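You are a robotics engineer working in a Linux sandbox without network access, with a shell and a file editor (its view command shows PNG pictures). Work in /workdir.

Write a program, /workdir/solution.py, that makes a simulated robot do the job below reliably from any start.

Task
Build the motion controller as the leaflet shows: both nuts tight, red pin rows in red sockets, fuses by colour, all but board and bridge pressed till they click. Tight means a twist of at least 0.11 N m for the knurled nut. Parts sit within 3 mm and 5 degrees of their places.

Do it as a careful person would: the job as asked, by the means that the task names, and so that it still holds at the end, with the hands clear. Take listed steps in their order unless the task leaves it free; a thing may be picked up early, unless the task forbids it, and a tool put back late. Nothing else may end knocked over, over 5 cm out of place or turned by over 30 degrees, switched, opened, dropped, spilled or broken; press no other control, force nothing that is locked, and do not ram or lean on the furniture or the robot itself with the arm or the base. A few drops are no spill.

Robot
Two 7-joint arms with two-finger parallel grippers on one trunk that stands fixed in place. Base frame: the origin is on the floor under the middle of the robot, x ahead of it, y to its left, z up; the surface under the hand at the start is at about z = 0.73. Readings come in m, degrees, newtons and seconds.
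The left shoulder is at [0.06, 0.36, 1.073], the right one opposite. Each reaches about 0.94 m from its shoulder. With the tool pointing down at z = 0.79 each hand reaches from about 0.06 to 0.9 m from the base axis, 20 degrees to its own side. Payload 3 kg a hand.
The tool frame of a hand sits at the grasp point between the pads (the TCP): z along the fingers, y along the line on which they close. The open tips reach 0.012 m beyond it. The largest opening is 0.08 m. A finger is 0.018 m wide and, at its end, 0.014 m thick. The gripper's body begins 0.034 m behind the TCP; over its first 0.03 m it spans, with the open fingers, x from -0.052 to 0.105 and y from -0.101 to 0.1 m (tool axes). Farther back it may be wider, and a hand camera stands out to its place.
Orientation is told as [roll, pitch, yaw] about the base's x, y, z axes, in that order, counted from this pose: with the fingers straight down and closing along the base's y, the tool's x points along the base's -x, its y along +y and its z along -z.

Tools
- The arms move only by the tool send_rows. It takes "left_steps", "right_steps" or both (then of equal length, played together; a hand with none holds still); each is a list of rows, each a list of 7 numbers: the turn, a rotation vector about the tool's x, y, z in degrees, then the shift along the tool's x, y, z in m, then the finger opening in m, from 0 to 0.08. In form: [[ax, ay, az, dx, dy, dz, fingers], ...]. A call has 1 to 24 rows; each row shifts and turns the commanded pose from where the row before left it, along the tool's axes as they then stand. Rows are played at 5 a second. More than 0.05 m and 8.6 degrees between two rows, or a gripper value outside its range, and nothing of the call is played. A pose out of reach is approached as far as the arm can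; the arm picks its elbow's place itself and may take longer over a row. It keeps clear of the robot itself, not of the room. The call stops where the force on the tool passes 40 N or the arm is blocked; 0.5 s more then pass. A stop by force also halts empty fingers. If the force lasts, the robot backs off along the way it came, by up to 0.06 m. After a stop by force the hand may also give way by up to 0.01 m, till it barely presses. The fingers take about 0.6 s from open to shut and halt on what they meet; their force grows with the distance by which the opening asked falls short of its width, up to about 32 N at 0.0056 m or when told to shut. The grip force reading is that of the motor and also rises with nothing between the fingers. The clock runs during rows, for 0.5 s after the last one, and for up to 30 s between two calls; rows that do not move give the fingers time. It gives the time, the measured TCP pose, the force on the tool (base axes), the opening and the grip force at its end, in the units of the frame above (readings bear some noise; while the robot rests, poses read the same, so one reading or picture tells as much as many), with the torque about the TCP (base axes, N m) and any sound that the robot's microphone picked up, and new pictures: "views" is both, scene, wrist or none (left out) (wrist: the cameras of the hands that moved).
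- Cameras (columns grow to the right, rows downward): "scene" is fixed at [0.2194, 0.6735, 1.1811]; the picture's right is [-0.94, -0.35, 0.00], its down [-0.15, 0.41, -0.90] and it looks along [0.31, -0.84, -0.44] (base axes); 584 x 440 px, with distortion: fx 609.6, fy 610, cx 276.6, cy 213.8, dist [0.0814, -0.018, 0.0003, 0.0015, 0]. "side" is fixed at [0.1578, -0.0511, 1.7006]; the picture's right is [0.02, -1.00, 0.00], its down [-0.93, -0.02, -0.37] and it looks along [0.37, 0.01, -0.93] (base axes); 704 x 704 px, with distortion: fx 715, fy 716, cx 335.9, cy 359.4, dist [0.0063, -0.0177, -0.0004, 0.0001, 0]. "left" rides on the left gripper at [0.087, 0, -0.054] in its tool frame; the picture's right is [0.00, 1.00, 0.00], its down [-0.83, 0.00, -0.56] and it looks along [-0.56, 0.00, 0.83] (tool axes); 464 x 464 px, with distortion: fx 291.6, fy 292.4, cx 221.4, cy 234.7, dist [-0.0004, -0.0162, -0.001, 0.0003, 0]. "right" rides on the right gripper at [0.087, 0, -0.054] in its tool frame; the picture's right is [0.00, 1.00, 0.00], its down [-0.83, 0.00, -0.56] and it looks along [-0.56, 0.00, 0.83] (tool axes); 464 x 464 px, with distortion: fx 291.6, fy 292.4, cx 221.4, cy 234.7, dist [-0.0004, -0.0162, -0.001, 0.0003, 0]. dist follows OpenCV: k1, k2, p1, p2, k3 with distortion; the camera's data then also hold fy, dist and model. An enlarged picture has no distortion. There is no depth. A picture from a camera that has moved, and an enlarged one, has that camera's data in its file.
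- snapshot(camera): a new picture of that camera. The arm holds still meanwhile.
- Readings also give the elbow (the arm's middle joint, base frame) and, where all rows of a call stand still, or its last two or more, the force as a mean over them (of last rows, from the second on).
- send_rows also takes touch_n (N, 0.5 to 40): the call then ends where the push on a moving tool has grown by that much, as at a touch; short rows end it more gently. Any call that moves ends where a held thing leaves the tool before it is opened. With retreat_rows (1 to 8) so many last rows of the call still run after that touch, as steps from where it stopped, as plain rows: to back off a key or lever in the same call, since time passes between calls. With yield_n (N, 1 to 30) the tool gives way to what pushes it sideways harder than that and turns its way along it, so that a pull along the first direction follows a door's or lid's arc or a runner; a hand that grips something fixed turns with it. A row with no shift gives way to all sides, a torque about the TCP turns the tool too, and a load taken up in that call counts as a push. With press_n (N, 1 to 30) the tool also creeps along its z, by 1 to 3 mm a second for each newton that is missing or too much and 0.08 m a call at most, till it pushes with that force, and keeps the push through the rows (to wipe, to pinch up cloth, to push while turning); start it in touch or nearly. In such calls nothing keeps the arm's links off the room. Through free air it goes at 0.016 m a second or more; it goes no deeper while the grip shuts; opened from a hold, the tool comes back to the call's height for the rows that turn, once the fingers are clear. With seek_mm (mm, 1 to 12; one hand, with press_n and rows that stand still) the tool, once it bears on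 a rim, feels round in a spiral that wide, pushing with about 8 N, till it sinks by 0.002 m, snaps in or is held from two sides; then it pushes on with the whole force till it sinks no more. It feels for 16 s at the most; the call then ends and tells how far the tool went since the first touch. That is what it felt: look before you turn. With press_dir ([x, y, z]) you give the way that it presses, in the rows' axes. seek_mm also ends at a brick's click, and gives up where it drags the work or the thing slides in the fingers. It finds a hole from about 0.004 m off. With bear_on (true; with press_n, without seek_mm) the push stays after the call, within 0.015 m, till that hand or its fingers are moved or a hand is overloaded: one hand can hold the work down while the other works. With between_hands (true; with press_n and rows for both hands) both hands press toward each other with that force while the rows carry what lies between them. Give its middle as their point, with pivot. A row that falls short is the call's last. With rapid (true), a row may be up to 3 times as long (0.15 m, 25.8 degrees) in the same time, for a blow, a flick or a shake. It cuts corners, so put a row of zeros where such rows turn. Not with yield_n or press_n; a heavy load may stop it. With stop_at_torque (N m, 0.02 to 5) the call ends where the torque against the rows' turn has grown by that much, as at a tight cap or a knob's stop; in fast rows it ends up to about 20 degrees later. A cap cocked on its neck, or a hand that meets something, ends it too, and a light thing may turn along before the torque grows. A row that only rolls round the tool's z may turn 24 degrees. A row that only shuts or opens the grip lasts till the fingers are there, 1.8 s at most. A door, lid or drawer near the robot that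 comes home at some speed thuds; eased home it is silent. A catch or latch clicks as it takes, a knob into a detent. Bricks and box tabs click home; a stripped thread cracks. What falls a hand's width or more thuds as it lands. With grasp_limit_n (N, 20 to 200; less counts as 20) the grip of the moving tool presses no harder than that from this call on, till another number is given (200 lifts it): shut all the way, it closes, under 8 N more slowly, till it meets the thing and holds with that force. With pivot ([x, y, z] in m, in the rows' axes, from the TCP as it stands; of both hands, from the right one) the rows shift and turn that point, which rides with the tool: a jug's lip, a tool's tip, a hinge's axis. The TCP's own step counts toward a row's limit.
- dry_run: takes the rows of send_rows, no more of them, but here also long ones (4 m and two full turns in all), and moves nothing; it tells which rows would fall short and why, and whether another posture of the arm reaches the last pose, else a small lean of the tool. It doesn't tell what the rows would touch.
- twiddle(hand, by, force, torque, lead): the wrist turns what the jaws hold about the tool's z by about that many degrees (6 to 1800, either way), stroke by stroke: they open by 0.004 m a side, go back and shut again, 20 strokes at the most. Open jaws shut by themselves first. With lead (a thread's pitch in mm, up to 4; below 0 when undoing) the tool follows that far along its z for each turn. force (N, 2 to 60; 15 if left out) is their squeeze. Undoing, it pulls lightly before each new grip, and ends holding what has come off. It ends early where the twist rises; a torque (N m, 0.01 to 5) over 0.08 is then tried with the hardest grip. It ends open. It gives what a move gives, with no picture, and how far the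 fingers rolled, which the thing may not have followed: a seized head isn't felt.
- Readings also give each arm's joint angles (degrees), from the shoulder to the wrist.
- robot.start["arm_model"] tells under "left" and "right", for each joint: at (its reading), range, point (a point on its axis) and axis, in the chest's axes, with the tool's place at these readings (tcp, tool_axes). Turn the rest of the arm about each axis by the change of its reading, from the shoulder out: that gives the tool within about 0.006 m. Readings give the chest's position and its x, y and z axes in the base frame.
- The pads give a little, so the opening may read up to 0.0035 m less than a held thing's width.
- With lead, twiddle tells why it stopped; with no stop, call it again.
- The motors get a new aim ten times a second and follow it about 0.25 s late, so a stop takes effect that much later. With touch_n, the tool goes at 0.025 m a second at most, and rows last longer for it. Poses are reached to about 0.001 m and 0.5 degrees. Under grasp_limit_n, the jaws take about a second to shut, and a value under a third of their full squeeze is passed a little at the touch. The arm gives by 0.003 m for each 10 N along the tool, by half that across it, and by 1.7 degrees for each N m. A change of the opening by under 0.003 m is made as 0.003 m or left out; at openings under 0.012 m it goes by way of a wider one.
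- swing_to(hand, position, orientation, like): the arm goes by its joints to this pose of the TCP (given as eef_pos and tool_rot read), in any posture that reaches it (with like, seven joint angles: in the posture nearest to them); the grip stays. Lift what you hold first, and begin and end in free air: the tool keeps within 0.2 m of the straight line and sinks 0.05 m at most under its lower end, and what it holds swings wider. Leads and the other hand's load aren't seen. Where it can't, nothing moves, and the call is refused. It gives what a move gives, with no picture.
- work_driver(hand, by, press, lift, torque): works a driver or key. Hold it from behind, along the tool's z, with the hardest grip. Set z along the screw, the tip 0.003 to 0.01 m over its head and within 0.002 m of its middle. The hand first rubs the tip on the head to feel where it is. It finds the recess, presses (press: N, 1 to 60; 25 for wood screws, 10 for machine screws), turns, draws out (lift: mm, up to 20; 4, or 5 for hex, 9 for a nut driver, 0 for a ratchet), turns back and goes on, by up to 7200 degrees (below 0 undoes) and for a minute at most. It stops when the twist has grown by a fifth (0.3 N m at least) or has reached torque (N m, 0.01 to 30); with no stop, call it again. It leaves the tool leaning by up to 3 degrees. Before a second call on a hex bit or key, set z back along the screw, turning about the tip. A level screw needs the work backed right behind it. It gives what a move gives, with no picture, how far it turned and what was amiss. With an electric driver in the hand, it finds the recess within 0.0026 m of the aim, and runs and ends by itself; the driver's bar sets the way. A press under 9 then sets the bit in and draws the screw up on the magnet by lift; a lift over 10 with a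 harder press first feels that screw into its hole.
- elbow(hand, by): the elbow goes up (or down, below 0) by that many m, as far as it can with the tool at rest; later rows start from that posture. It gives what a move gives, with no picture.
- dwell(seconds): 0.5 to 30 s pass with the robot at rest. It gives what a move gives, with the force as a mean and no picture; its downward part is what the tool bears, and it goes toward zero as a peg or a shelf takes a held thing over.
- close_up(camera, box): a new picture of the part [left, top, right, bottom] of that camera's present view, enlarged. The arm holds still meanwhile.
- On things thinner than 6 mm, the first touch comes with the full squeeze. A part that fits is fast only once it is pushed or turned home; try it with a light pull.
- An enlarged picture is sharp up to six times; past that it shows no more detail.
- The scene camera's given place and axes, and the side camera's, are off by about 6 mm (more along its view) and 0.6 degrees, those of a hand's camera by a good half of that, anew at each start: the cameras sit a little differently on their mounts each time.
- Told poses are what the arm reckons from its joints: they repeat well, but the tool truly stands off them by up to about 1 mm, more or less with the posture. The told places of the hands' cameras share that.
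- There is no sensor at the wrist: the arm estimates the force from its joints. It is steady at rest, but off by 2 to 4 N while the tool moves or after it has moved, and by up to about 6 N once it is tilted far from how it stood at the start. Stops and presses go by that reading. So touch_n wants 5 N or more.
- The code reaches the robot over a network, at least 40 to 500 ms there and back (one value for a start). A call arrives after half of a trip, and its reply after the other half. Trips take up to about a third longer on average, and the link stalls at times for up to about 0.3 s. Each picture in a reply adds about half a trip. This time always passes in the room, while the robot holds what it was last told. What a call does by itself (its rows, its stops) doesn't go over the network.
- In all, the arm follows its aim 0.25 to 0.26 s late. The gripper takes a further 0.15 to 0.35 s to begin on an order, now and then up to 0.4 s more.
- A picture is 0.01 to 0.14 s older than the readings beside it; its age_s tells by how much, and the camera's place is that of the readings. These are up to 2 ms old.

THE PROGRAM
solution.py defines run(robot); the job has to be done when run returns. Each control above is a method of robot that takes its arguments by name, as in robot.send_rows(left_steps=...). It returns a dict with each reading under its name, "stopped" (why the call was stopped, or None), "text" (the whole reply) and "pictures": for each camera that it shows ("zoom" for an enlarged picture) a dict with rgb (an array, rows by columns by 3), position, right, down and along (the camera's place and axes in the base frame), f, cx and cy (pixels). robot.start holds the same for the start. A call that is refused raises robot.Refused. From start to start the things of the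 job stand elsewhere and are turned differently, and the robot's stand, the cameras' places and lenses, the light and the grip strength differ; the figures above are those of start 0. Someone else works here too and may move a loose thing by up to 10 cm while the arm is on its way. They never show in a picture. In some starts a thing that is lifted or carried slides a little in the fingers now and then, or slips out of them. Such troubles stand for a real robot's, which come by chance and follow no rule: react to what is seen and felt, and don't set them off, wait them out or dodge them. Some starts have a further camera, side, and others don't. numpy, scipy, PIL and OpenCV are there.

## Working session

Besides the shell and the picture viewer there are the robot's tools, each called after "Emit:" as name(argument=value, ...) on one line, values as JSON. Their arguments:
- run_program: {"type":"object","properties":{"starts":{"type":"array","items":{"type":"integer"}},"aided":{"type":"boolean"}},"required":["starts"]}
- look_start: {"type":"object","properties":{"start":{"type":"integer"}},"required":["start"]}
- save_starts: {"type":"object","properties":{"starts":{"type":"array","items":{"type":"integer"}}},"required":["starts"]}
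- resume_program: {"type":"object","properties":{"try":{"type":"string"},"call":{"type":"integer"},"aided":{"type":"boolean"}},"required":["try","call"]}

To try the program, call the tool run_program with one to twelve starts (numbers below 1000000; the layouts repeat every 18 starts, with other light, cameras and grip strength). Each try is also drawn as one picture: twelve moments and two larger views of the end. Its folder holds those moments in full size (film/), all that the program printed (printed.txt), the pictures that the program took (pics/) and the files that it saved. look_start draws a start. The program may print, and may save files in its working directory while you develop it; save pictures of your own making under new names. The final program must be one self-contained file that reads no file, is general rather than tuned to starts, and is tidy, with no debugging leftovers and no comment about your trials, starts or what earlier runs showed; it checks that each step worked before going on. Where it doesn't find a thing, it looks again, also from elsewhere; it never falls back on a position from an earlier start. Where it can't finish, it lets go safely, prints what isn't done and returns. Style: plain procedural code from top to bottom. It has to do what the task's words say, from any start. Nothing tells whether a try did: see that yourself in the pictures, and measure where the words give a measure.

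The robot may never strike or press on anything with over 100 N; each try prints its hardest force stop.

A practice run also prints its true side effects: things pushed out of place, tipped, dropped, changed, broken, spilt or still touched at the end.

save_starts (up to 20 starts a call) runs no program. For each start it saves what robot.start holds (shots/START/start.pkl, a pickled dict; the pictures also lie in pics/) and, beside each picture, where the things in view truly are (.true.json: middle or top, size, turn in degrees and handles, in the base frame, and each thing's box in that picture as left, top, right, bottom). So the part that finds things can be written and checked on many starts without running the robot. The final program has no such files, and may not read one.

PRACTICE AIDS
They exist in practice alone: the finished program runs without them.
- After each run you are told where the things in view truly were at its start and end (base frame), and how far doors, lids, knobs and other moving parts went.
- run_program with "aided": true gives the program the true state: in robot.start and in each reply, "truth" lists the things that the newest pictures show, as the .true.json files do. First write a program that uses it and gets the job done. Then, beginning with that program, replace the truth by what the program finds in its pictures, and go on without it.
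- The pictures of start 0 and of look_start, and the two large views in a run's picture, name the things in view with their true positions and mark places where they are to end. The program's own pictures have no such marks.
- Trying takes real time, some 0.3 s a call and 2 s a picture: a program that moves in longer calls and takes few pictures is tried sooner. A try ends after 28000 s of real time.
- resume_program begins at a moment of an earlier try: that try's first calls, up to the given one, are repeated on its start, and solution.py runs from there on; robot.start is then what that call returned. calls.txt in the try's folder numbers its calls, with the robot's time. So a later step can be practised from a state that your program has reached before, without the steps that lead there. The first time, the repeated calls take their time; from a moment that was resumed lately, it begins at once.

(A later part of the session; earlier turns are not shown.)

```bash
cd /workdir && cat src/c_model.py src/d_parts.py
```

```text
# ---------------------------------------------------------------------------------------------
# Models made of convex pieces, and what a camera sees of them
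# ---------------------------------------------------------------------------------------------

COLOURS = ("wood", "purple", "red", "blue", "navy", "yellow", "green", "orange", "brass", "grey", "black", "steel",
           "any")
STEEL, ANY = COLOURS.index("steel"), COLOURS.index("any")
WOOD = np.array([160.0, 128, 92])
# Hue and its spread, least and most saturation, least brightness; in glare the colours are paler.
HUES = (("wood", 31, 9.5, 0.31, 0.53, 34), ("purple", 275, 32, 0.25, 2, 20), ("red", 353, 21, 0.4, 2, 24),
        ("blue", 217, 24, 0.42, 2, 24), ("navy", 230, 38, 0.16, 2, 20), ("yellow", 50, 12, 0.62, 2, 50),
        ("green", 125, 52, 0.28, 2, 16), ("orange", 23, 11, 0.56, 2, 45), ("brass", 45, 21, 0.52, 2, 24),
        ("brass", 53, 13, 0.22, 2, 40), ("purple", 300, 38, 0.14, 2, 170), ("blue", 225, 28, 0.17, 2, 170),
        ("green", 115, 42, 0.14, 2, 170), ("red", 358, 16, 0.25, 2, 170))


def cuboid(colour, x, y, bottom, top, width, depth, bevel=0.0):
    half = np.array([width, depth, top - bottom]) / 2
    corners = SIGNS * half if not bevel else np.vstack([SIGNS * (half - bevel * (1 - axis)) for axis in np.eye(3)])
    return colour, corners + (x, y, (bottom + top) / 2)


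def plate(colour, bottom, top, width, depth, radius):
    angles = np.radians(np.arange(0, 91, 22.5))
    arc = np.c_[np.cos(angles), np.sin(angles)] * radius + (width / 2 - radius, depth / 2 - radius)
    return colour, np.vstack([np.c_[arc * sign[:2], np.full(len(arc), top if sign[2] > 0 else bottom)]
                              for sign in SIGNS])


def turned(colour, x, y, profile, sides=20):
    """A round piece from its (height, radius) pairs."""
    angles = np.arange(sides) * 2 * np.pi / sides
    return colour, np.vstack([np.c_[x + radius * np.cos(angles), y + radius * np.sin(angles), 0 * angles + height]
                              for height, radius in profile])


def spot(colour, x, y, height, radius):
    """A round mark or the mouth of a hole in a level face."""
    return turned(colour, x, y, ((height - 0.1, radius), (height + 0.02, radius)), 24)


def make_model(pieces, error=0.07):
    """A model of these pieces, whose edges lie about that many mm off the real ones."""
    corners, planes, edges, faces, owner = [], [], [], [], []
    for index, (_, points) in enumerate(pieces):
        hull = ConvexHull(points)
        same = np.abs(hull.equations[:, None] - hull.equations).max(2) < 1e-6
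        face = same.argmax(1)
        first = sum(map(len, corners))
        for one, (triangle, neighbours) in enumerate(zip(hull.simplices, hull.neighbors)):
            for side, two in enumerate(neighbours):
                if face[one] < face[two]:
                    edges.append(np.delete(triangle, side) + first)
                    faces.append(hull.equations[[one, two], :3])
                    owner.append(index)
        corners.append(points * MM)
        planes.append(hull.equations[np.unique(face)] * (1, 1, 1, MM))
    return dict(corners=np.vstack(corners), planes=planes, edges=np.array(edges), faces=np.array(faces),
                owner=np.array(owner), colour=np.array([COLOURS.index(colour) for colour, _ in pieces]),
                low=np.array([points.min(0) for points in corners]),
                high=np.array([points.max(0) for points in corners]), error=error * MM)


def middle_of(model):
    return (model["low"].min(0) + model["high"].max(0)) / 2


def project(picture, points):
    local = moved(inverse(picture["pose"]), points)
    return local[..., :2] / np.maximum(local[..., 2:], 1e-4) * picture["f"] + picture["centre"]


def rays(picture, pixels):
    """Directions in the base frame, of length 1 along the camera's axis."""
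    flat = (np.asarray(pixels, float) - picture["centre"]) / picture["f"]
    return np.concatenate([flat, np.ones(flat.shape[:-1] + (1,))], -1) @ picture["pose"][:3, :3].T


def on_level(picture, pixels, height):
    ways, eye = rays(picture, pixels), picture["pose"][:3, 3]
    return eye + ways * (height - eye[2]) / np.minimum(ways[..., 2:], -1e-3)


def cast(picture, pixels, scene):
    """For each pixel: the depth, the entry of the scene [(model, pose)], its piece and the colour met."""
    ways = rays(picture, pixels)
    depth = np.full(len(ways), np.inf)
    entry, piece, colour = np.full((3, len(ways)), -1)
    for number, (model, place) in enumerate(scene):
        ends = np.where(SIGNS[None] < 0, model["low"][:, None], model["high"][:, None])
        outline = project(picture, moved(place, ends))
        low, high = outline.min(1), outline.max(1)
        covered = np.nonzero(((pixels >= low.min(0)) & (pixels <= high.max(0))).all(1))[0]
        if not len(covered):
            continue
        eye, local = moved(inverse(place), picture["pose"][:3, 3]), ways[covered] @ place[:3, :3]
        u, v = pixels[covered].T
        for index, planes in enumerate(model["planes"]):
            near = np.nonzero((u >= low[index, 0]) & (u <= high[index, 0])
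                              & (v >= low[index, 1]) & (v <= high[index, 1]))[0]
            if not len(near):
                continue
            slope = planes[:, :3] @ local[near].T + 1e-15
            reach = -(planes[:, :3] @ eye + planes[:, 3])[:, None] / slope
            enter = np.where(slope < 0, reach, -np.inf).max(0)
            hit = (enter > 0) & (enter < np.where(slope > 0, reach, np.inf).min(0)) & (enter < depth[covered[near]])
            rows = covered[near[hit]]
            depth[rows], entry[rows], piece[rows], colour[rows] = enter[hit], number, index, model["colour"][index]
    return depth, entry, piece, colour


def visible_edges(picture, model, place, others, spacing):
    """Points on those edges of the model that the picture should show, about spacing pixels apart."""
    ends = moved(place, model["corners"])[model["edges"]]
    facing = np.einsum("eki,ei->ek", model["faces"] @ place[:3, :3].T, picture["pose"][:3, 3] - ends[:, 0]) > 0
    crease = facing.all(1) & ((model["faces"][:, 0] * model["faces"][:, 1]).sum(1) < 0.5)
    ahead = (moved(inverse(picture["pose"]), ends)[..., 2] > 0.02).all(1)
    span = np.diff(project(picture, ends), axis=1)[:, 0]
    count = np.round(np.linalg.norm(span, axis=1) / spacing + 0.25).astype(int)
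    count = np.minimum(count, 400) * (((facing.sum(1) == 1) | crease) & ahead)
    edge = np.repeat(np.arange(len(ends)), count)
    share = (np.arange(len(edge)) - np.repeat(np.cumsum(count) - count, count) + 0.5) / count[edge]
    points = ends[edge, 0] + share[:, None] * (ends[edge, 1] - ends[edge, 0])
    pixels = project(picture, points)
    keep = ((pixels > 6) & (pixels < picture["size"] - 7)).all(1)
    edge, share, points, pixels = edge[keep], share[keep], points[keep], pixels[keep]
    normal = unit(span[edge])[:, ::-1] * (1, -1)
    met = cast(picture, np.vstack([pixels - normal, pixels + normal]), [(model, place)] + others)
    depth, entry, piece, colour = (values.reshape(2, -1) for values in met)
    own = (entry == 0) & (piece == model["owner"][edge])
    outer, column = own[0].astype(int), np.arange(len(edge))
    inside, outside = model["colour"][model["owner"][edge]], colour[outer, column]
    behind = depth[outer, column] - moved(inverse(picture["pose"]), points)[:, 2]
    contour = (own.sum(0) == 1) & (behind > -0.5 * MM) & ((inside != outside) | (behind > 2 * MM))
    keep = contour | (own.all(0) & crease[edge])
    return {key: values[keep] for key, values in dict(
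        points=moved(inverse(place), points), normal=normal * (2 * outer - 1)[:, None], inside=inside,
        outside=outside, edge=edge, share=share).items()}


def within(values, low, high, soft):
    return np.clip(np.minimum(values - low, high - values) / (2 * soft) + 0.5, 0, 1)


def colour_shares(rgb):
    """For each colour, how well each pixel of a white-balanced picture fits it, from 0 to 255."""
    hue, saturation, value = cv2.split(cv2.cvtColor(cv2.GaussianBlur(rgb, (0, 0), 0.7), cv2.COLOR_RGB2HSV))
    shares = {}
    for name, middle, spread, palest, deepest, darkest in HUES:
        share = (within((hue - middle + 180) % 360 - 180, -spread, spread, 1.5 + spread / 6)
                 * within(saturation, palest, deepest, 0.04) * within(value, darkest, 999, darkest / 4))
        shares[name] = np.maximum(shares.get(name, 0), share)
    dull = within(saturation, -1, 0.31, 0.04)
    shares["grey"] = dull * within(value, 52, 999, 10)
    shares["black"] = np.maximum(within(value, -99, 30, 6), dull * within(value, -99, 95, 15))
    shares["steel"] = np.maximum(shares["grey"], shares["black"])
    shares["any"] = 0.5 + 0 * hue
    return np.array([np.uint8(255 * shares[name]) for name in COLOURS])


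def develop(shot, place, gains):
    """A picture ready for measuring, taken by a camera at this place."""
    rgb = shot["rgb"].astype(np.float32) * np.float32(gains)
    return dict(pose=place, f=shot["f"], centre=np.array([shot["cx"], shot["cy"]]), size=len(rgb),
                smooth=np.int16(cv2.GaussianBlur(np.sqrt(rgb + 8) * 1000, (0, 0), 0.9)), shares=colour_shares(rgb),
                open=np.ones(rgb.shape[:2], np.uint8))


def wood_gains(rgb):
    """The gains that give the table top its usual colour."""
    pixels = cv2.blur(rgb.astype(np.float32), (5, 5))[::3, ::3].reshape(-1, 3) + 1
    tint = np.log(pixels[:, ::2] / pixels[:, 1:2])
    middle = np.log(WOOD[::2] / WOOD[1])
    for spread in (0.2, 0.12, 0.08, 0.08):
        wood = (np.linalg.norm(tint - middle, axis=1) < spread) & (pixels[:, 1] > 35) & (pixels[:, 0] < 250)
        if wood.sum() < 200:
            return np.ones(3)
        middle = np.median(tint[wood], 0)
    return WOOD / (np.exp([middle[0], 0, middle[1]]) * np.percentile(pixels[wood, 1], 65))


def evidence(picture, colour, low, high, step=1):
    """How much each cell between low and high speaks for the colour rather than for bare table."""
    field = np.zeros((high - low)[::-1], np.float32)
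    first, last = np.clip([low, high], 0, picture["size"] // step)
    if (last > first).all():
        part = np.s_[first[1] * step:last[1] * step, first[0] * step:last[0] * step]
        share, wood = (picture["shares"][index][part] / np.float32(255) for index in (colour, 0))
        value = share * (1 - wood) - (1 - share) * (0.3 + 0.7 * wood) if colour else 2 * (wood - 1)
        if colour == STEEL:
            # Bright steel may mirror anything, so no colour speaks against it.
            value = np.maximum(value, 0)
        (left, top), (right, bottom) = first - low, last - low
        size = int(right - left), int(bottom - top)
        field[top:bottom, left:right] = cv2.resize(value * picture["open"][part], size, interpolation=cv2.INTER_AREA)
    return field


def match_colours(picture, model, candidates, radius, others=(), normal=(0, 0, 1), detail=36, rim=0.0):
    """Slides each candidate pose in its plane to where the colours fit best: (area, share, pose).

    With a rim, bare table is expected that far round the outline.
    """
    eye = picture["pose"][:3, 3]
    scale = picture["f"] / max(moved(inverse(picture["pose"]) @ candidates[0], middle_of(model))[2], 0.03)
    step = max(1, int(round(np.linalg.norm(model["high"].max(0) - model["low"].min(0)) * scale / detail)))
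    reach, rim = int(radius * scale / step) + 1, int(np.ceil(rim * scale / step))
    outlines = np.array([project(picture, moved(place, model["corners"])) for place in candidates])
    outlines = np.clip(outlines, -picture["size"], 2 * picture["size"]) / step
    lows, highs = np.int64(np.floor(outlines.min(1))) - rim, np.int64(np.ceil(outlines.max(1))) + 1 + rim
    fields = {colour: evidence(picture, colour, lows.min(0) - reach, highs.max(0) + reach, step)
              for colour in {0, *model["colour"]} - {ANY}}
    offsets = np.stack(np.meshgrid(*[np.arange(-reach, reach + 1)] * 2), -1).reshape(-1, 2)
    found = []
    for place, low, high in zip(candidates, lows, highs):
        cells = np.stack(np.meshgrid(np.arange(low[0], high[0]), np.arange(low[1], high[1])), -1)
        _, entry, _, colour = cast(picture, (cells.reshape(-1, 2) + 0.5) * step - 0.5, [(model, place), *others])
        entry, colour = entry.reshape(cells.shape[:2]), colour.reshape(cells.shape[:2])
        around = cv2.dilate(np.uint8(entry == 0), np.ones((2 * rim + 1, 2 * rim + 1), np.uint8)) & (entry < 0)
        colour = np.where((entry == 0) & (colour != ANY), colour, around - 1.0)
        (left, top), (right, bottom) = low - lows.min(0), high - lows.min(0) + 2 * reach
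        total = np.zeros(len(offsets))
        for index in np.unique(colour[colour >= 0]):
            total += cv2.matchTemplate(fields[index][top:bottom, left:right], np.float32(colour == index),
                                       cv2.TM_CCORR).ravel()
        best = (total - 1e-3 * (offsets ** 2).sum(1)).argmax()
        middle = moved(place, middle_of(model))
        way = rays(picture, project(picture, middle) + offsets[best] * step)
        slid = eye + way * np.dot(middle - eye, normal) / np.dot(way, normal)
        found.append((total[best] * (step / scale) ** 2, total[best] / max((colour > 0).sum(), 1),
                      pose(slid - middle) @ place))
    return found


def best_matches(*arguments, **options):
    return sorted(match_colours(*arguments, **options), key=lambda match: -match[0])


def find_edges(picture, pixels, edges, window):
    """How far off each edge lies in the picture, along its normal, and how sure that is."""
    steps = np.arange(-np.ceil(window) - 3, np.ceil(window) + 3.1, 0.5)
    normal = edges["normal"]
    at = pixels[:, None] + steps[:, None] * normal[:, None]
    values = sum(cv2.remap(picture["smooth"], np.float32(at + aside * (normal[:, ::-1] * (1, -1))[:, None]), None,
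                           cv2.INTER_LINEAR, borderMode=cv2.BORDER_REPLICATE) / 150 for aside in (-1.3, 0, 1.3))
    slope = np.linalg.norm(values[:, 6:-4] - values[:, 4:-6], axis=2)
    u, v = np.clip(np.rint(at).astype(int), 0, picture["size"] - 1).transpose(2, 0, 1)
    own = picture["shares"][edges["inside"][:, None], v, u] / 255
    inner, outer = (own[:, :-12] + own[:, 2:-10]) / 2, (own[:, 12:] + own[:, 10:-2]) / 2
    same = (edges["inside"] == edges["outside"])[:, None]
    colours = (0.25 + 0.75 * inner) * (1 - 0.6 * np.where(same, 1 - outer, outer))
    before, top, after = slope[:, :-2], slope[:, 1:-1], slope[:, 2:]
    sure = ((top >= before) & (top > after)) * np.clip((top - 2) / 8, 0, None) ** 0.5 * colours
    best = np.arange(len(sure)), (sure * np.exp(-0.7 * (steps[6:-6] / window) ** 2)).argmax(1)
    bend = np.maximum(2 * top - before - after, 1e-6)
    return steps[6:-6][best[1]] + 0.25 * np.clip((after - before) / bend, -1, 1)[best], np.minimum(sure[best], 1)


def fit_pose(pictures, model, place, slack, others=(), axes=None, windows=(6, 4, 2.5, 1.5)):
    """Refines a pose on the edges in the pictures; gives it and the share of the edges that were found.

    slack is how far the pose may stray from the given one along (mm) and about (degrees) the axes.
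    """
    axes = np.eye(3) if axes is None else axes
    expected = place
    stiffness = 1 / (np.array(slack) * np.repeat((MM, np.pi / 180), 3)) ** 2
    middle, share = middle_of(model), 0.0
    for window in windows:
        found, centre = [], moved(place, middle)
        for picture in pictures:
            size = np.linalg.norm(np.ptp(project(picture, moved(place, model["corners"])), axis=0))
            edges = visible_edges(picture, model, place, list(others), np.clip(size / 70, 2, 5))
            if len(edges["points"]) < 8:
                continue
            points = moved(place, edges["points"])
            pixels = project(picture, points)
            error = model["error"] * picture["f"] / np.linalg.norm(centre - picture["pose"][:3, 3])
            grain = max(error, 1)
            offset, weight = find_edges(picture, pixels, edges, window * grain)
            along = np.stack([((project(picture, points + 1e-5 * axis) - pixels) * edges["normal"]).sum(1) / 1e-5
                              for axis in axes.T], 1) / grain
            # All the points of an edge share the error that the model has there.
            variance = 4 + np.bincount(edges["edge"], weight)[edges["edge"]] * (error / grain) ** 2
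            found.append((np.c_[along, np.cross((points - centre) @ axes, along)], offset / grain, weight, variance))
        if not found:
            return place, 0.0
        slopes, offsets, weights, variances = map(np.concatenate, zip(*found))
        strayed = np.r_[(centre - moved(expected, middle)) @ axes,
                        to_vector(place @ inverse(expected))[3:] @ axes]
        step = np.zeros(6)
        for tolerance in (1.0, 0.7, 0.5, 0.35, 0.3, 0.3):
            trust = weights / variances / (1 + ((offsets - slopes @ step) / (window * tolerance)) ** 2)
            step = np.linalg.solve(slopes.T @ (slopes * trust[:, None]) + np.diag(stiffness),
                                   slopes.T @ (trust * offsets) - stiffness * strayed)
        place = pose(centre) @ from_vector(np.r_[axes @ step[:3], axes @ step[3:]]) @ pose(-centre) @ place
        share = np.mean((np.abs(offsets - slopes @ step) < 1) & (weights > 0.15))
    return place, share


# ---------------------------------------------------------------------------------------------
# The parts. Seen from the front of the finished controller, x is to the right, y to the back and
# z up; a part's origin lies in the face on which it is seated.
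# ---------------------------------------------------------------------------------------------

STUDS = ((-81, -4), (81, -4))
POST_PINS = ((-99, 30), (99, 30))
DRIVER_SOCKETS = [(x, 31) for x in range(-60, 61, 24)]
FUSE_SOCKETS = {"red": (-50, -4), "blue": (-26, -4), "yellow": (30, -4)}
BLOCK_SOCKETS = ((-56, -39), (-29, -39), (-2, -39))
RADIO_SOCKET = (44, -37)
RACK_HOLDERS = (-49, 0, 49)


def module(colour, row, pins):
    """A small circuit board on a red and a black row of pins."""
    length = pins * 2.54 + 0.05
    pieces = [cuboid(colour, 0, 0, 2.5, 4.1, 2 * row + 3, length, 0.24)]
    for x, shade in ((-row, "red"), (row, "black")):
        pieces += [cuboid(shade, x, 0, 0, 2.5, 2.8, length, 0.22), cuboid(shade, x, 0, 4.1, 5.1, 2.8, length, 0.22)]
        pieces += [turned("brass", x, 2.54 * (pin - pins / 2 + 0.5), ((-6, 0.42), (0, 0.42)), 4)
                   for pin in range(pins)]
    return pieces


def socket_pair(x, y, row, length):
    return [cuboid("red", x - row, y, 1.6, 10.1, 5.5, length), cuboid("black", x + row, y, 1.6, 10.1, 5.5, length)]


def fan_quarter(x, y):
    """A quarter of the fan, whose top falls towards the label in its middle."""
    colour, points = plate("black", 0, 20, 40, 40, 3.2)
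    inner = [(20, 0, 0), (20, 0, 20), (0, 20, 0), (0, 20, 20), (0, 0, 0), (0, 0, 15)]
    return colour, np.vstack([points[(points[:, :2] > 0).all(1)], inner]) * (x, y, 1)


def finger_pair(opening):
    def tip(inner, outer):
        return np.array([(side * x, y, z) for side in (-1, 1) for y in (inner, outer)
                         for x, z in ((8.25, -6.2), (8.25, 9.5), (6.3, 11.5))])

    shank = np.array([(side * x, y, z) for side in (-1, 1)
                      for x, y, z in ((9, 8.2, -6.2), (9, 15.7, -6.2), (10.4, 17.5, -22.5),
                                      (10.4, 25.3, -22.5))])
    return make_model([(colour, (points + (0, opening / MM / 2, 0)) * (1, side, 1)) for side in (-1, 1)
                       for colour, points in (("black", tip(0, 9.9)), ("any", tip(9.9, 14.9)), ("any", shank))])


FINGER_BACK = make_model([("grey", np.array([(side * x, y, z) for side in (-1, 1) for y in (-0.05, 0.05)
                                             for x, z in ((9, -6.5), (9, 7.6), (8.2, 9.9), (5.5, 11.7))]))])
VENTS = [turned("black", x, y, ((-0.1, 2), (0.02, 2)), 8) for x in range(-60, 61, 8) for y in range(-32, 33, 8)]
SHAPES = {
    "power supply": [cuboid("grey", 0, 0, -32, 0, 214.2, 113.7, 0.8), cuboid("black", 65, -60, -24, -12, 64, 7)]
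    + [turned("brass", x, y, ((0, 5.5), (8, 5.5)), 6) for x in (-81, 81) for y in (-44, -4, 43)]
    + [turned("any", x, y, ((8, 2), (18.3, 2), (20, 1)), 12) for x, y in STUDS]
    + [turned("any", 81, 43, ((8, 1.9), (13.5, 1.9), (16.5, 0.6)), 12)]
    + [turned("any", x, y, ((0, 3), (10.3, 3), (12.3, 1.7)), 12) for x, y in POST_PINS] + VENTS,
    "board": [plate("navy", 0, 1.6, 180, 104, 4), cuboid("any", 2.5, -3, 1.6, 23.5, 18.9, 15.9),
              cuboid("black", 56, -3, 1.6, 2.9, 14, 14)]
    + [spot("any", x, y, 1.6, 2.55) for x, y in STUDS + ((81, 43),)]
    + sum((socket_pair(x, y, 6.35, 22.8) for x, y in DRIVER_SOCKETS), socket_pair(*RADIO_SOCKET, 10.2, 17.6))
    + [cuboid(colour, x, y, 1.6, 10.6, 20.6, 7) for colour, (x, y) in FUSE_SOCKETS.items()]
    + [cuboid("green", x, y, 1.6, 11.1, 18.3, 11.3) for x, y in BLOCK_SOCKETS],
    "bridge": [plate("orange", 0, 7, 214, 48.2, 5), spot("any", 0, 0, 7, 18)]
    + [piece for side in (-1, 1) for piece in (
        cuboid("orange", side * 22.75, 0, 7, 13, 1.6, 47.1), cuboid("orange", 0, side * 22.75, 7, 13, 43.9, 1.6),
        spot("any", side * 48, 0, 7, 13), spot("any", side * 99, 0, 7, 3.6))],
    "rack": [plate("black", 0, 2.5, 132, 28, 4)] + [cuboid("black", x, 0, 2.5, 12, 21.4, 7) for x in RACK_HOLDERS],
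    "fan": [fan_quarter(x, y) for x, y, _ in SIGNS[::2]] + [spot("grey", 0, 0, 18.7, 8.2)],
    "driver": module("purple", 6.35, 8) + [cuboid("purple", 0, 0, 4.1, 6.5, 9.6, 14.85, 0.24)]
    + [cuboid("purple", x, 0, 6.5, 17.5, 1.3, 14.85, 0.24) for x in (-4.15, -1.38, 1.38, 4.15)],
    "radio": module("black", 10.2, 6) + [cuboid("steel", 0, 0, 4.1, 10.6, 15.9, 12.9, 0.2)],
    "block": [cuboid("green", 0, 0, 0, 15, 17, 13, 0.64), cuboid("green", 0, 0, -7.9, 0, 13.6, 6.8, 0.5)]
    + [spot("any", x, 0, 15.1, 2.83) for x in (-4.2, 4.2)]
    + [cuboid("black", x, -6.6, 3.1, 9.3, 5.1, 0.2) for x in (-4.2, 4.2)],
    "nut": [turned("brass", 0, 0, ((4, 8.9), (14, 8.9))), turned("brass", 0, 0, ((0, 6.4), (4, 6.4))),
            spot("any", 0, 0, 14, 3.25), spot("any", 0, 0, 0.08, 3.25)],
    "post": [turned("grey", 0, 0, ((0, 7.2), (49, 7.2))), turned("grey", 0, 0, ((49, 3), (57.5, 3), (59.3, 1.9)))],
    **{colour + " fuse": [cuboid(colour, 0, 0, 0, 11, 18.4, 4.65, 0.3), cuboid(colour, 0, 0, 11, 13, 19.15, 5.5, 0.3)]
       + [cuboid("grey", x, 0, -6.5, 0, 5.1, 0.7) for x in (-4.7, 4.7)] for colour in FUSE_SOCKETS},
}
MODELS = {kind: make_model(pieces, 0.2 if kind == "nut" else 0.07) for kind, pieces in SHAPES.items()}
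MASS_CENTRES = {kind: np.average([points.mean(0) * MM for _, points in pieces], 0,
                                 [ConvexHull(points).volume for _, points in pieces]) for kind, pieces in SHAPES.items()}
LARGE = ("power supply", "board", "bridge", "rack", "controller")


def bulk(kind):
    """The room that a part takes up: its pieces if it is large, else one box."""
    low, high = MODELS[kind]["low"] / MM, MODELS[kind]["high"] / MM
    if kind in ("nut", "post"):
        radius = high[0, 0]
        slab = lump((-radius, -radius / 2.4, 0), (radius, radius / 2.4, high[0, 2]))
        return np.vstack([placed(turn("z", angle), slab) for angle in (0, 45, 90, 135)] + [lump(low[-1], high[-1])])
    if kind in LARGE:
        return np.vstack([lump(one, two) for one, two in zip(low, high) if two[2] - one[2] > 0.5])
    return lump(low.min(0), high.max(0))


BULK = {kind: bulk(kind) for kind in MODELS}
# How many there are of each kind and the colour by which it is found, in the order of the search.
KINDS = {"board": (1, "navy"), "power supply": (1, "grey"), "bridge": (1, "orange"),
         "driver": (6, "purple"), "block": (3, "green"), "red fuse": (1, "red"), "blue fuse": (1, "blue"),
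         "yellow fuse": (1, "yellow"), "rack": (1, "black"), "fan": (1, "black"), "nut": (2, "brass"),
         "post": (2, "grey"), "radio": (1, "steel")}
FUSES = [colour + " fuse" for colour in FUSE_SOCKETS]
# The turn about its z after which a part is the same again, and how it lies when loose.
SYMMETRY = {"nut": 15, "post": 15, "fan": 90, "bridge": 180, "rack": 180, **dict.fromkeys(FUSES, 180)}
LYING = {"driver": turn("y", 103) @ turn("z", 180), "block": turn("x", 90), **dict.fromkeys(FUSES, turn("x", 88))}
# The steps of the leaflet, in their order: the part and its seat on the power supply.
STEPS = [(kind, pose(np.array(seat) * MM)) for kind, seat in (
    ("board", (0, 0, 8)), *(("nut", (x, y, 9.6)) for x, y in STUDS),
    *(("driver", (x, y, 18.1)) for x, y in DRIVER_SOCKETS),
    *((colour + " fuse", (x, y, 18.6)) for colour, (x, y) in FUSE_SOCKETS.items()),
    *(("block", (x, y, 19.1)) for x, y in BLOCK_SOCKETS), ("radio", (*RADIO_SOCKET, 18.1)),
    *(("post", (x, y, 0)) for x, y in POST_PINS), ("bridge", (0, 30, 49)), ("fan", (0, 30, 56)))]


def twins(kind):
    """The turns about its z that leave a part as it was."""
    return [turn("z", angle) for angle in range(0, 360, SYMMETRY.get(kind, 360))]


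def ways_to_lie(kind):
    """The turns in which a part can come to rest on the table, the most upright first."""
    solid = np.vstack([points * MM for _, points in SHAPES[kind] if np.ptp(points, axis=0).min() > 0.3])
    faces = ConvexHull(solid).equations
    middle = MASS_CENTRES[kind]
    found = []
    for face in faces[np.argsort(faces[:, 2])]:
        lying = pose(rotation=Rotation.align_vectors([(0, 0, -1)], [face[:3]])[0].as_matrix())
        foot = middle - face[:3] * (face[:3] @ middle + face[3]) + 0.6 * MM * SIGNS[::2] * (1, 1, 0) @ lying[:3, :3]
        if ((foot @ faces[:, :3].T + faces[:, 3] < 1e-7).all()
                and all((one @ twin)[2, :3] @ lying[2, :3] < 0.98 for one in found for twin in twins(kind))):
            found.append(lying)
    return found[:1] if kind in LARGE else found


WAYS_TO_LIE = {kind: ways_to_lie(kind) for kind in MODELS}
RACK_SEATS = [shift(x * MM, 0, 12 * MM) for x in RACK_HOLDERS]
```

```bash
cd /workdir && cat src/e_motion.py src/f_look.py
```

```text
# ---------------------------------------------------------------------------------------------
# Moving the arms
# ---------------------------------------------------------------------------------------------

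WIDEST = 0.08
LINK_MARGINS = np.array([15] * 9 + [5] * 2) * MM
TRUNK = np.vstack([lump((-300, -600, 0), (175, 600, 745)), lump((-300, -120, 0), (100, 120, 1200))])
TABLE = lump((0, -2000, 0), (2000, 2000, 730))
PARKED = {"right": hand_pose((0.42, -0.37, 1.05)), "left": hand_pose((0.42, 0.40, 1.05))}


def reading(hand, name):
    return np.array(state["reply"][f"{hand}_{name}"])


def told_pose(hand):
    rotation = Rotation.from_euler("xyz", reading(hand, "tool_rot"), degrees=True).as_matrix()
    return pose(reading(hand, "eef_pos"), rotation) @ FINGERS_DOWN


def posture(hand):
    return (reading(hand, "joint angles") - JOINT_ZERO) * JOINT_SIGN


def settle(hand, reply, target=None):
    """Takes in a reply; says whether the hand has come to its target."""
    state["reply"] = reply
    state["heard"] += str(reply.get("heard", ""))
    arm = arms[hand]
    arm["at"] = told_pose(hand) @ arm["bias"]
    if target is None or reply["stopped"]:
        return False
    distance, angle = apart(arm["at"], target)
    if distance < 1.2 * MM and angle < 0.8:
        arm["at"] = target
    return distance < 3 * MM and angle < 1.5


def rows_between(start, target, opening, step):
    distance, angle = apart(start, target)
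    count = int(max(1, np.ceil(distance / step), np.ceil(angle / min(8.0, step * 400))))
    way = to_vector(inverse(start) @ target) / count
    return [[*np.degrees(way[3:]), *Rotation.from_rotvec(-row * way[3:]).apply(way[:3]), opening]
            for row in range(count)]


def slide(hand, *targets, step=0.03, touch_n=None):
    """Moves the tool in straight lines through the targets; says whether it got to the last."""
    arm = arms[hand]
    rows = []
    for start, target in zip((arm["at"], *targets), targets):
        rows += rows_between(start, target, arm["opening"], step)
    for first in range(0, len(rows), 24):
        reply = state["robot"].send_rows(**{hand + "_steps": np.array(rows[first:first + 24]).tolist()},
                                         **(dict(touch_n=touch_n) if touch_n else {}))
        if reply["stopped"]:
            break
    return settle(hand, reply, targets[-1])


def set_fingers(hand, opening):
    """Opens or shuts the fingers; gives the gap that they have come to."""
    arm = arms[hand]
    arm["opening"] = float(np.clip(opening, 0, WIDEST))
    row = [0.0] * 6 + [arm["opening"]]
    settle(hand, state["robot"].send_rows(**{hand + "_steps": [row]}), arm["at"])
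    return float(reading(hand, "finger_gap"))


def padded(lumps, margin):
    return lumps + np.r_[np.zeros(15), margin]


def tool_lumps(opening, kind=None, held=None):
    """The hand, and the part that it holds, each with the margin that it needs."""
    lumps = [finger_lumps(opening), padded(PALM, 3 * MM)]
    return np.vstack(lumps + ([] if kind is None else [placed(held, BULK[kind])]))


def present_tool(hand):
    arm = arms[hand]
    gap = max(float(reading(hand, "finger_gap")), arm["opening"])
    return tool_lumps(gap, arm["thing"]["kind"], arm["held"]) if arm["thing"] else tool_lumps(gap)


def present_arm(hand):
    return arm_lumps(hand, posture(hand), present_tool(hand))


PARKED_ANGLES = {hand: min(all_postures(hand, PARKED[hand]), key=strain) for hand in HANDS}
PARKED_ARM = {hand: padded(arm_lumps(hand, PARKED_ANGLES[hand], tool_lumps(WIDEST)), 10 * MM) for hand in HANDS}


def obstacles(*skipped):
    """The room and the things that stand in it."""
    skipped += tuple(arm["thing"] for arm in arms.values())
    return np.vstack([state["room"]] + [placed(thing["pose"], BULK[thing["kind"]]) for thing in things
                                        if all(thing is not one for one in skipped)])


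def ceiling(around):
    """The height of the tallest thing on the table."""
    return np.max(corners_of(around[len(state["room"]):])[:, 2], initial=state["table"])


def headroom(tool, lumps, around):
    """By how much the tool has to rise to be well above all the things on the table."""
    return ceiling(around) + 0.017 - corners_of(placed(tool, lumps))[:, 2].min()


def airspace():
    return np.vstack([state["room"], lump((200, -700, 0), (950, 450, ceiling(obstacles()) / MM))])


def arm_room(hand, angles, around):
    """The clearance of the arm's links, beyond the margin that they need."""
    lumps = arm_lumps(hand, angles, np.zeros((0, 16)))
    lumps[..., 15] += LINK_MARGINS
    return np.minimum(clearance(lumps[..., 2:, :], around, 0.03), clearance(lumps[..., 3:, :], TRUNK, 0.03))


def good_postures(hand, tool, around, near=None):
    """The postures for a pose of the tool in which the links are clear, with their costs, best first."""
    found = all_postures(hand, tool)
    cost = strain(found) + (0 if near is None else (((found - near) / 150) ** 2).sum(1))
    order = np.argsort(cost)
    order = np.r_[order[:10], order[10::1 + len(order) // 60]]
    if not len(order):
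        return found, cost
    room = arm_room(hand, found[order], around)
    cost = cost[order] + np.maximum(1 - room / 0.03, 0)
    keep = np.argsort(cost)
    keep = keep[room[keep] > 0]
    return found[order][keep], cost[keep]


def follow(hand, angles, tool):
    """The posture to which the arm comes when its tool goes a short way; None if it can't."""
    found = () if angles is None else all_postures(hand, tool)
    change = np.abs(found - angles).max(1) if len(found) else [np.inf]
    return found[np.argmin(((found - angles) ** 2).sum(1))] if np.min(change) < 45 else None


def swing_is_clear(hand, start, end, around, tool):
    sweep = np.abs(end - start).max()
    share = np.linspace(0, 1, int(sweep / 2) + 4)
    path = start + share[:, None] * (end - start)
    places = tool_pose(hand, path)
    points = places[:, :3, 3]
    if (points[:, 2].min() < min(points[0, 2], points[-1, 2]) - 0.04
            or np.linalg.norm(points - points[0] - share[:, None] * (points[-1] - points[0]), axis=1).max() > 0.17):
        return False
    room = clearance(placed(places, tool), around, 0.03)
    allowed = np.minimum(room[0] + share * sweep * 0.2 * MM, room[-1] + (1 - share) * sweep * 0.2 * MM) - MM
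    if (room < np.minimum(allowed, 0.012)).any():
        return False
    room = arm_room(hand, path, around)
    return room.min() >= min(room[0] - MM, room[-1] - MM, 0)


def is_clear(hand, angles, around, tool, margin=0.0):
    return (arm_room(hand, angles, around) > min(margin, 0)
            and clearance(placed(tool_pose(hand, angles), tool), around, 0.03) > margin)


def shortened(path, is_free):
    """The stops of a path that can't be left out."""
    if len(path) == 1:
        return []
    farthest = next(index for index in range(len(path) - 1, 0, -1) if index == 1 or is_free(path[0], path[index]))
    return [path[farthest]] + shortened(path[farthest:], is_free)


def find_path(hand, end, around):
    """Postures through which the arm can swing to the last one, found by growing paths from both ends."""
    start, tool = posture(hand), present_tool(hand)

    def is_free(one, two):
        return swing_is_clear(hand, one, two, around, tool)

    if is_free(start, end):
        return [end]
    random = np.random.default_rng(0)
    leaving, coming, found = [[start]], [[end]], []
    for attempt in range(900):
        growing, waiting = (leaving, coming) if attempt % 2 else (coming, leaving)
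        aim = random.dirichlet((0.7, 0.7, 0.5)) @ [start, end, PARKED_ANGLES[hand]]
        aim = np.clip(aim + random.normal(0, 8 + attempt / 25, 7), JOINT_LOW + 5, JOINT_HIGH - 5)
        path = min(growing, key=lambda one: np.linalg.norm(one[-1] - aim))
        stop = path[-1] + (aim - path[-1]) * min(1, random.uniform(10, 60) / np.abs(aim - path[-1]).max())
        if is_clear(hand, stop, around, tool, 0.012) and is_free(path[-1], stop):
            growing.append(path + [stop])
            rest = min(waiting, key=lambda one: np.linalg.norm(one[-1] - stop))
            if is_free(stop, rest[-1]):
                whole = growing[-1] + rest[::-1]
                found.append(shortened(whole if growing is leaving else whole[::-1], is_free))
        if len(found) == 4:
            break
    return min(found, default=None,
               key=lambda path: np.linalg.norm(np.diff([start] + path, axis=0), axis=1).sum() + 30 * len(path))


def swing_joints(hand, place, angles, splits=2):
    """One swing by the joints; where the robot refuses it, the same way in halves."""
    orientation = Rotation.from_matrix((place @ FINGERS_DOWN)[:3, :3]).as_euler("xyz", degrees=True)
    try:
        reply = state["robot"].swing_to(hand=hand, position=place[:3, 3].tolist(), orientation=orientation.tolist(),
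                                        like=(angles * JOINT_SIGN + JOINT_ZERO).tolist())
    except state["robot"].Refused as refusal:
        if not splits:
            raise Trouble(f"a swing of the {hand} arm was refused: {refusal}")
        halfway = (posture(hand) + angles) / 2
        swing_joints(hand, tool_pose(hand, halfway), halfway, splits - 1)
        return swing_joints(hand, place, angles, splits - 1)
    if not settle(hand, reply, place) and (reply["stopped"] or apart(arms[hand]["at"], place)[0] > 0.01):
        raise Trouble(f"the {hand} arm was stopped on its way: {reply['stopped']}")


def swing(hand, target, angles=None, opening=None):
    """Takes the hand through free air to the target; the other arm makes way if it has to."""
    other = OTHER[hand]
    rise = headroom(arms[hand]["at"], present_tool(hand), obstacles())
    if rise > 5 * MM:
        slide(hand, raised(arms[hand]["at"], rise))
    if opening is not None and opening < arms[hand]["opening"]:
        set_fingers(hand, opening)
    if angles is None:
        choice = good_postures(hand, target, np.vstack([airspace(), PARKED_ARM[other]]), posture(hand))[0]
        if not len(choice):
            raise Trouble(f"the {hand} arm can't reach its place")
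        angles = choice[0]
    other_arm = padded(present_arm(other), 5 * MM)
    clear = is_clear(hand, angles, other_arm, present_tool(hand), -3 * MM)
    path = find_path(hand, angles, np.vstack([airspace(), other_arm])) if clear else None
    if path is None and not (is_parked(other) or arms[other]["thing"] or target is PARKED[hand]):
        park(other)
        return swing(hand, target, angles, opening)
    if path is None:
        raise Trouble(f"the {hand} arm has no free way")
    for stop in path:
        swing_joints(hand, target if stop is angles else tool_pose(hand, stop), stop)
    if opening is not None and opening > arms[hand]["opening"]:
        set_fingers(hand, opening)


def is_parked(hand):
    return np.abs(posture(hand) - PARKED_ANGLES[hand]).max() < 15 and apart(arms[hand]["at"], PARKED[hand])[0] < 0.02


def park(hand):
    if not is_parked(hand):
        swing(hand, PARKED[hand], PARKED_ANGLES[hand])


# ---------------------------------------------------------------------------------------------
# The hand cameras
# ---------------------------------------------------------------------------------------------

MOUNT = pose((0.087, 0, -0.054), np.c_[(0, 1, 0), unit(np.array([-0.8269, 0, -0.5623])),
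                                       unit(np.array([-0.5623, 0, 0.8269]))])


def camera_pose(shot):
    left, _, right = np.linalg.svd(np.c_[shot["right"], shot["down"], shot["along"]])
    return pose(shot["position"], left @ right)


def whole_view(hand, tool=None):
    """What the hand's camera covers, without a picture."""
    arm = arms[hand]
    return dict(arm["lens"], pose=(arm["at"] if tool is None else tool) @ arm["mount"])


def take_picture(hand, box):
    arm = arms[hand]
    reply = state["robot"].close_up(camera=hand, box=[int(side) for side in box])
    state["heard"] += str(reply.get("heard", ""))
    shot = reply["pictures"]["zoom"]
    arm["at"] = camera_pose(shot) @ inverse(MOUNT)
    arm["bias"] = inverse(told_pose(hand)) @ arm["at"]
    return develop(shot, arm["at"] @ arm["mount"], arm["gains"])


def look_at(hand, points, margin=0.005):
    """An enlarged picture that holds the points, as far as the camera sees them."""
    view = whole_view(hand)
    full = view["size"]
    depth = np.maximum(moved(inverse(view["pose"]), points)[:, 2:], 0.03)
    pixels = np.clip(project(view, points), 0, full)
    low = np.maximum(pixels - margin * view["f"] / depth, 0).min(0)
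    high = np.minimum(pixels + margin * view["f"] / depth, full).max(0)
    size = int(np.clip((high - low).max(), full / 6, full))
    corner = np.clip((low + high - size) / 2, 0, full - size).astype(int)
    return take_picture(hand, (*corner, *(corner + size)))


def outline(kind, place):
    model = MODELS[kind]
    return moved(place, np.where(SIGNS < 0, model["low"].min(0), model["high"].max(0)))


def fingers_seen(hand):
    return finger_pair(float(reading(hand, "finger_gap"))), arms[hand]["at"]


def calibrate(hand):
    """Finds how the camera really sits on the hand, from where it sees the open fingers."""
    arm = arms[hand]
    fingers = fingers_seen(hand)[0]
    picture = dict(take_picture(hand, (0, 0, arm["lens"]["size"], arm["lens"]["size"])), pose=MOUNT)
    way = unit(MOUNT[:3, 3])
    guesses = best_matches(picture, fingers, [pose(way * depth * MM) for depth in range(-9, 10, 3)], 0.009,
                           normal=way, detail=200)
    slack = (6, 6, 6, 0.3, 0.3, 0.3)
    place, share = max((fit_pose([picture], fingers, guess, slack, windows=(8, 6, 4, 3, 2, 1.5))
                        for _, _, guess in guesses), key=lambda fit: fit[1])
    if share < 0.45:
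        return False
    arm["mount"] = inverse(place) @ MOUNT
    pads = [moved(arm["at"], np.where(SIGNS < 0, fingers["low"][piece], fingers["high"][piece])) for piece in (0, 3)]
    pictures = [dict(look_at(hand, pad, 0.008), pose=MOUNT) for pad in pads]
    place, share = fit_pose(pictures, fingers, place, slack, windows=(5, 4, 3, 2, 1.5))
    arm["mount"] = inverse(place) @ MOUNT
    return True


def begin(robot):
    cv2.setNumThreads(1)
    state.update(robot=robot, reply=robot.start, table=0.73, room=TABLE, heard="", tried=[], undone=[])
    things.clear()
    for hand, arm in arms.items():
        shot = robot.start["pictures"][hand]
        arm.update(at=told_pose(hand), bias=np.eye(4), opening=WIDEST, thing=None, held=None, mount=MOUNT,
                   gains=wood_gains(shot["rgb"]),
                   lens=dict(f=shot["f"], centre=np.array([shot["cx"], shot["cy"]]), size=len(shot["rgb"])))


def viewpoint(eye, yaw, pitch):
    """The pose of the tool that has its camera at this place."""
    place = hand_pose((0, 0, 0), yaw, pitch)
    return pose(np.array(eye) - moved(place, MOUNT[:3, 3])) @ place
```

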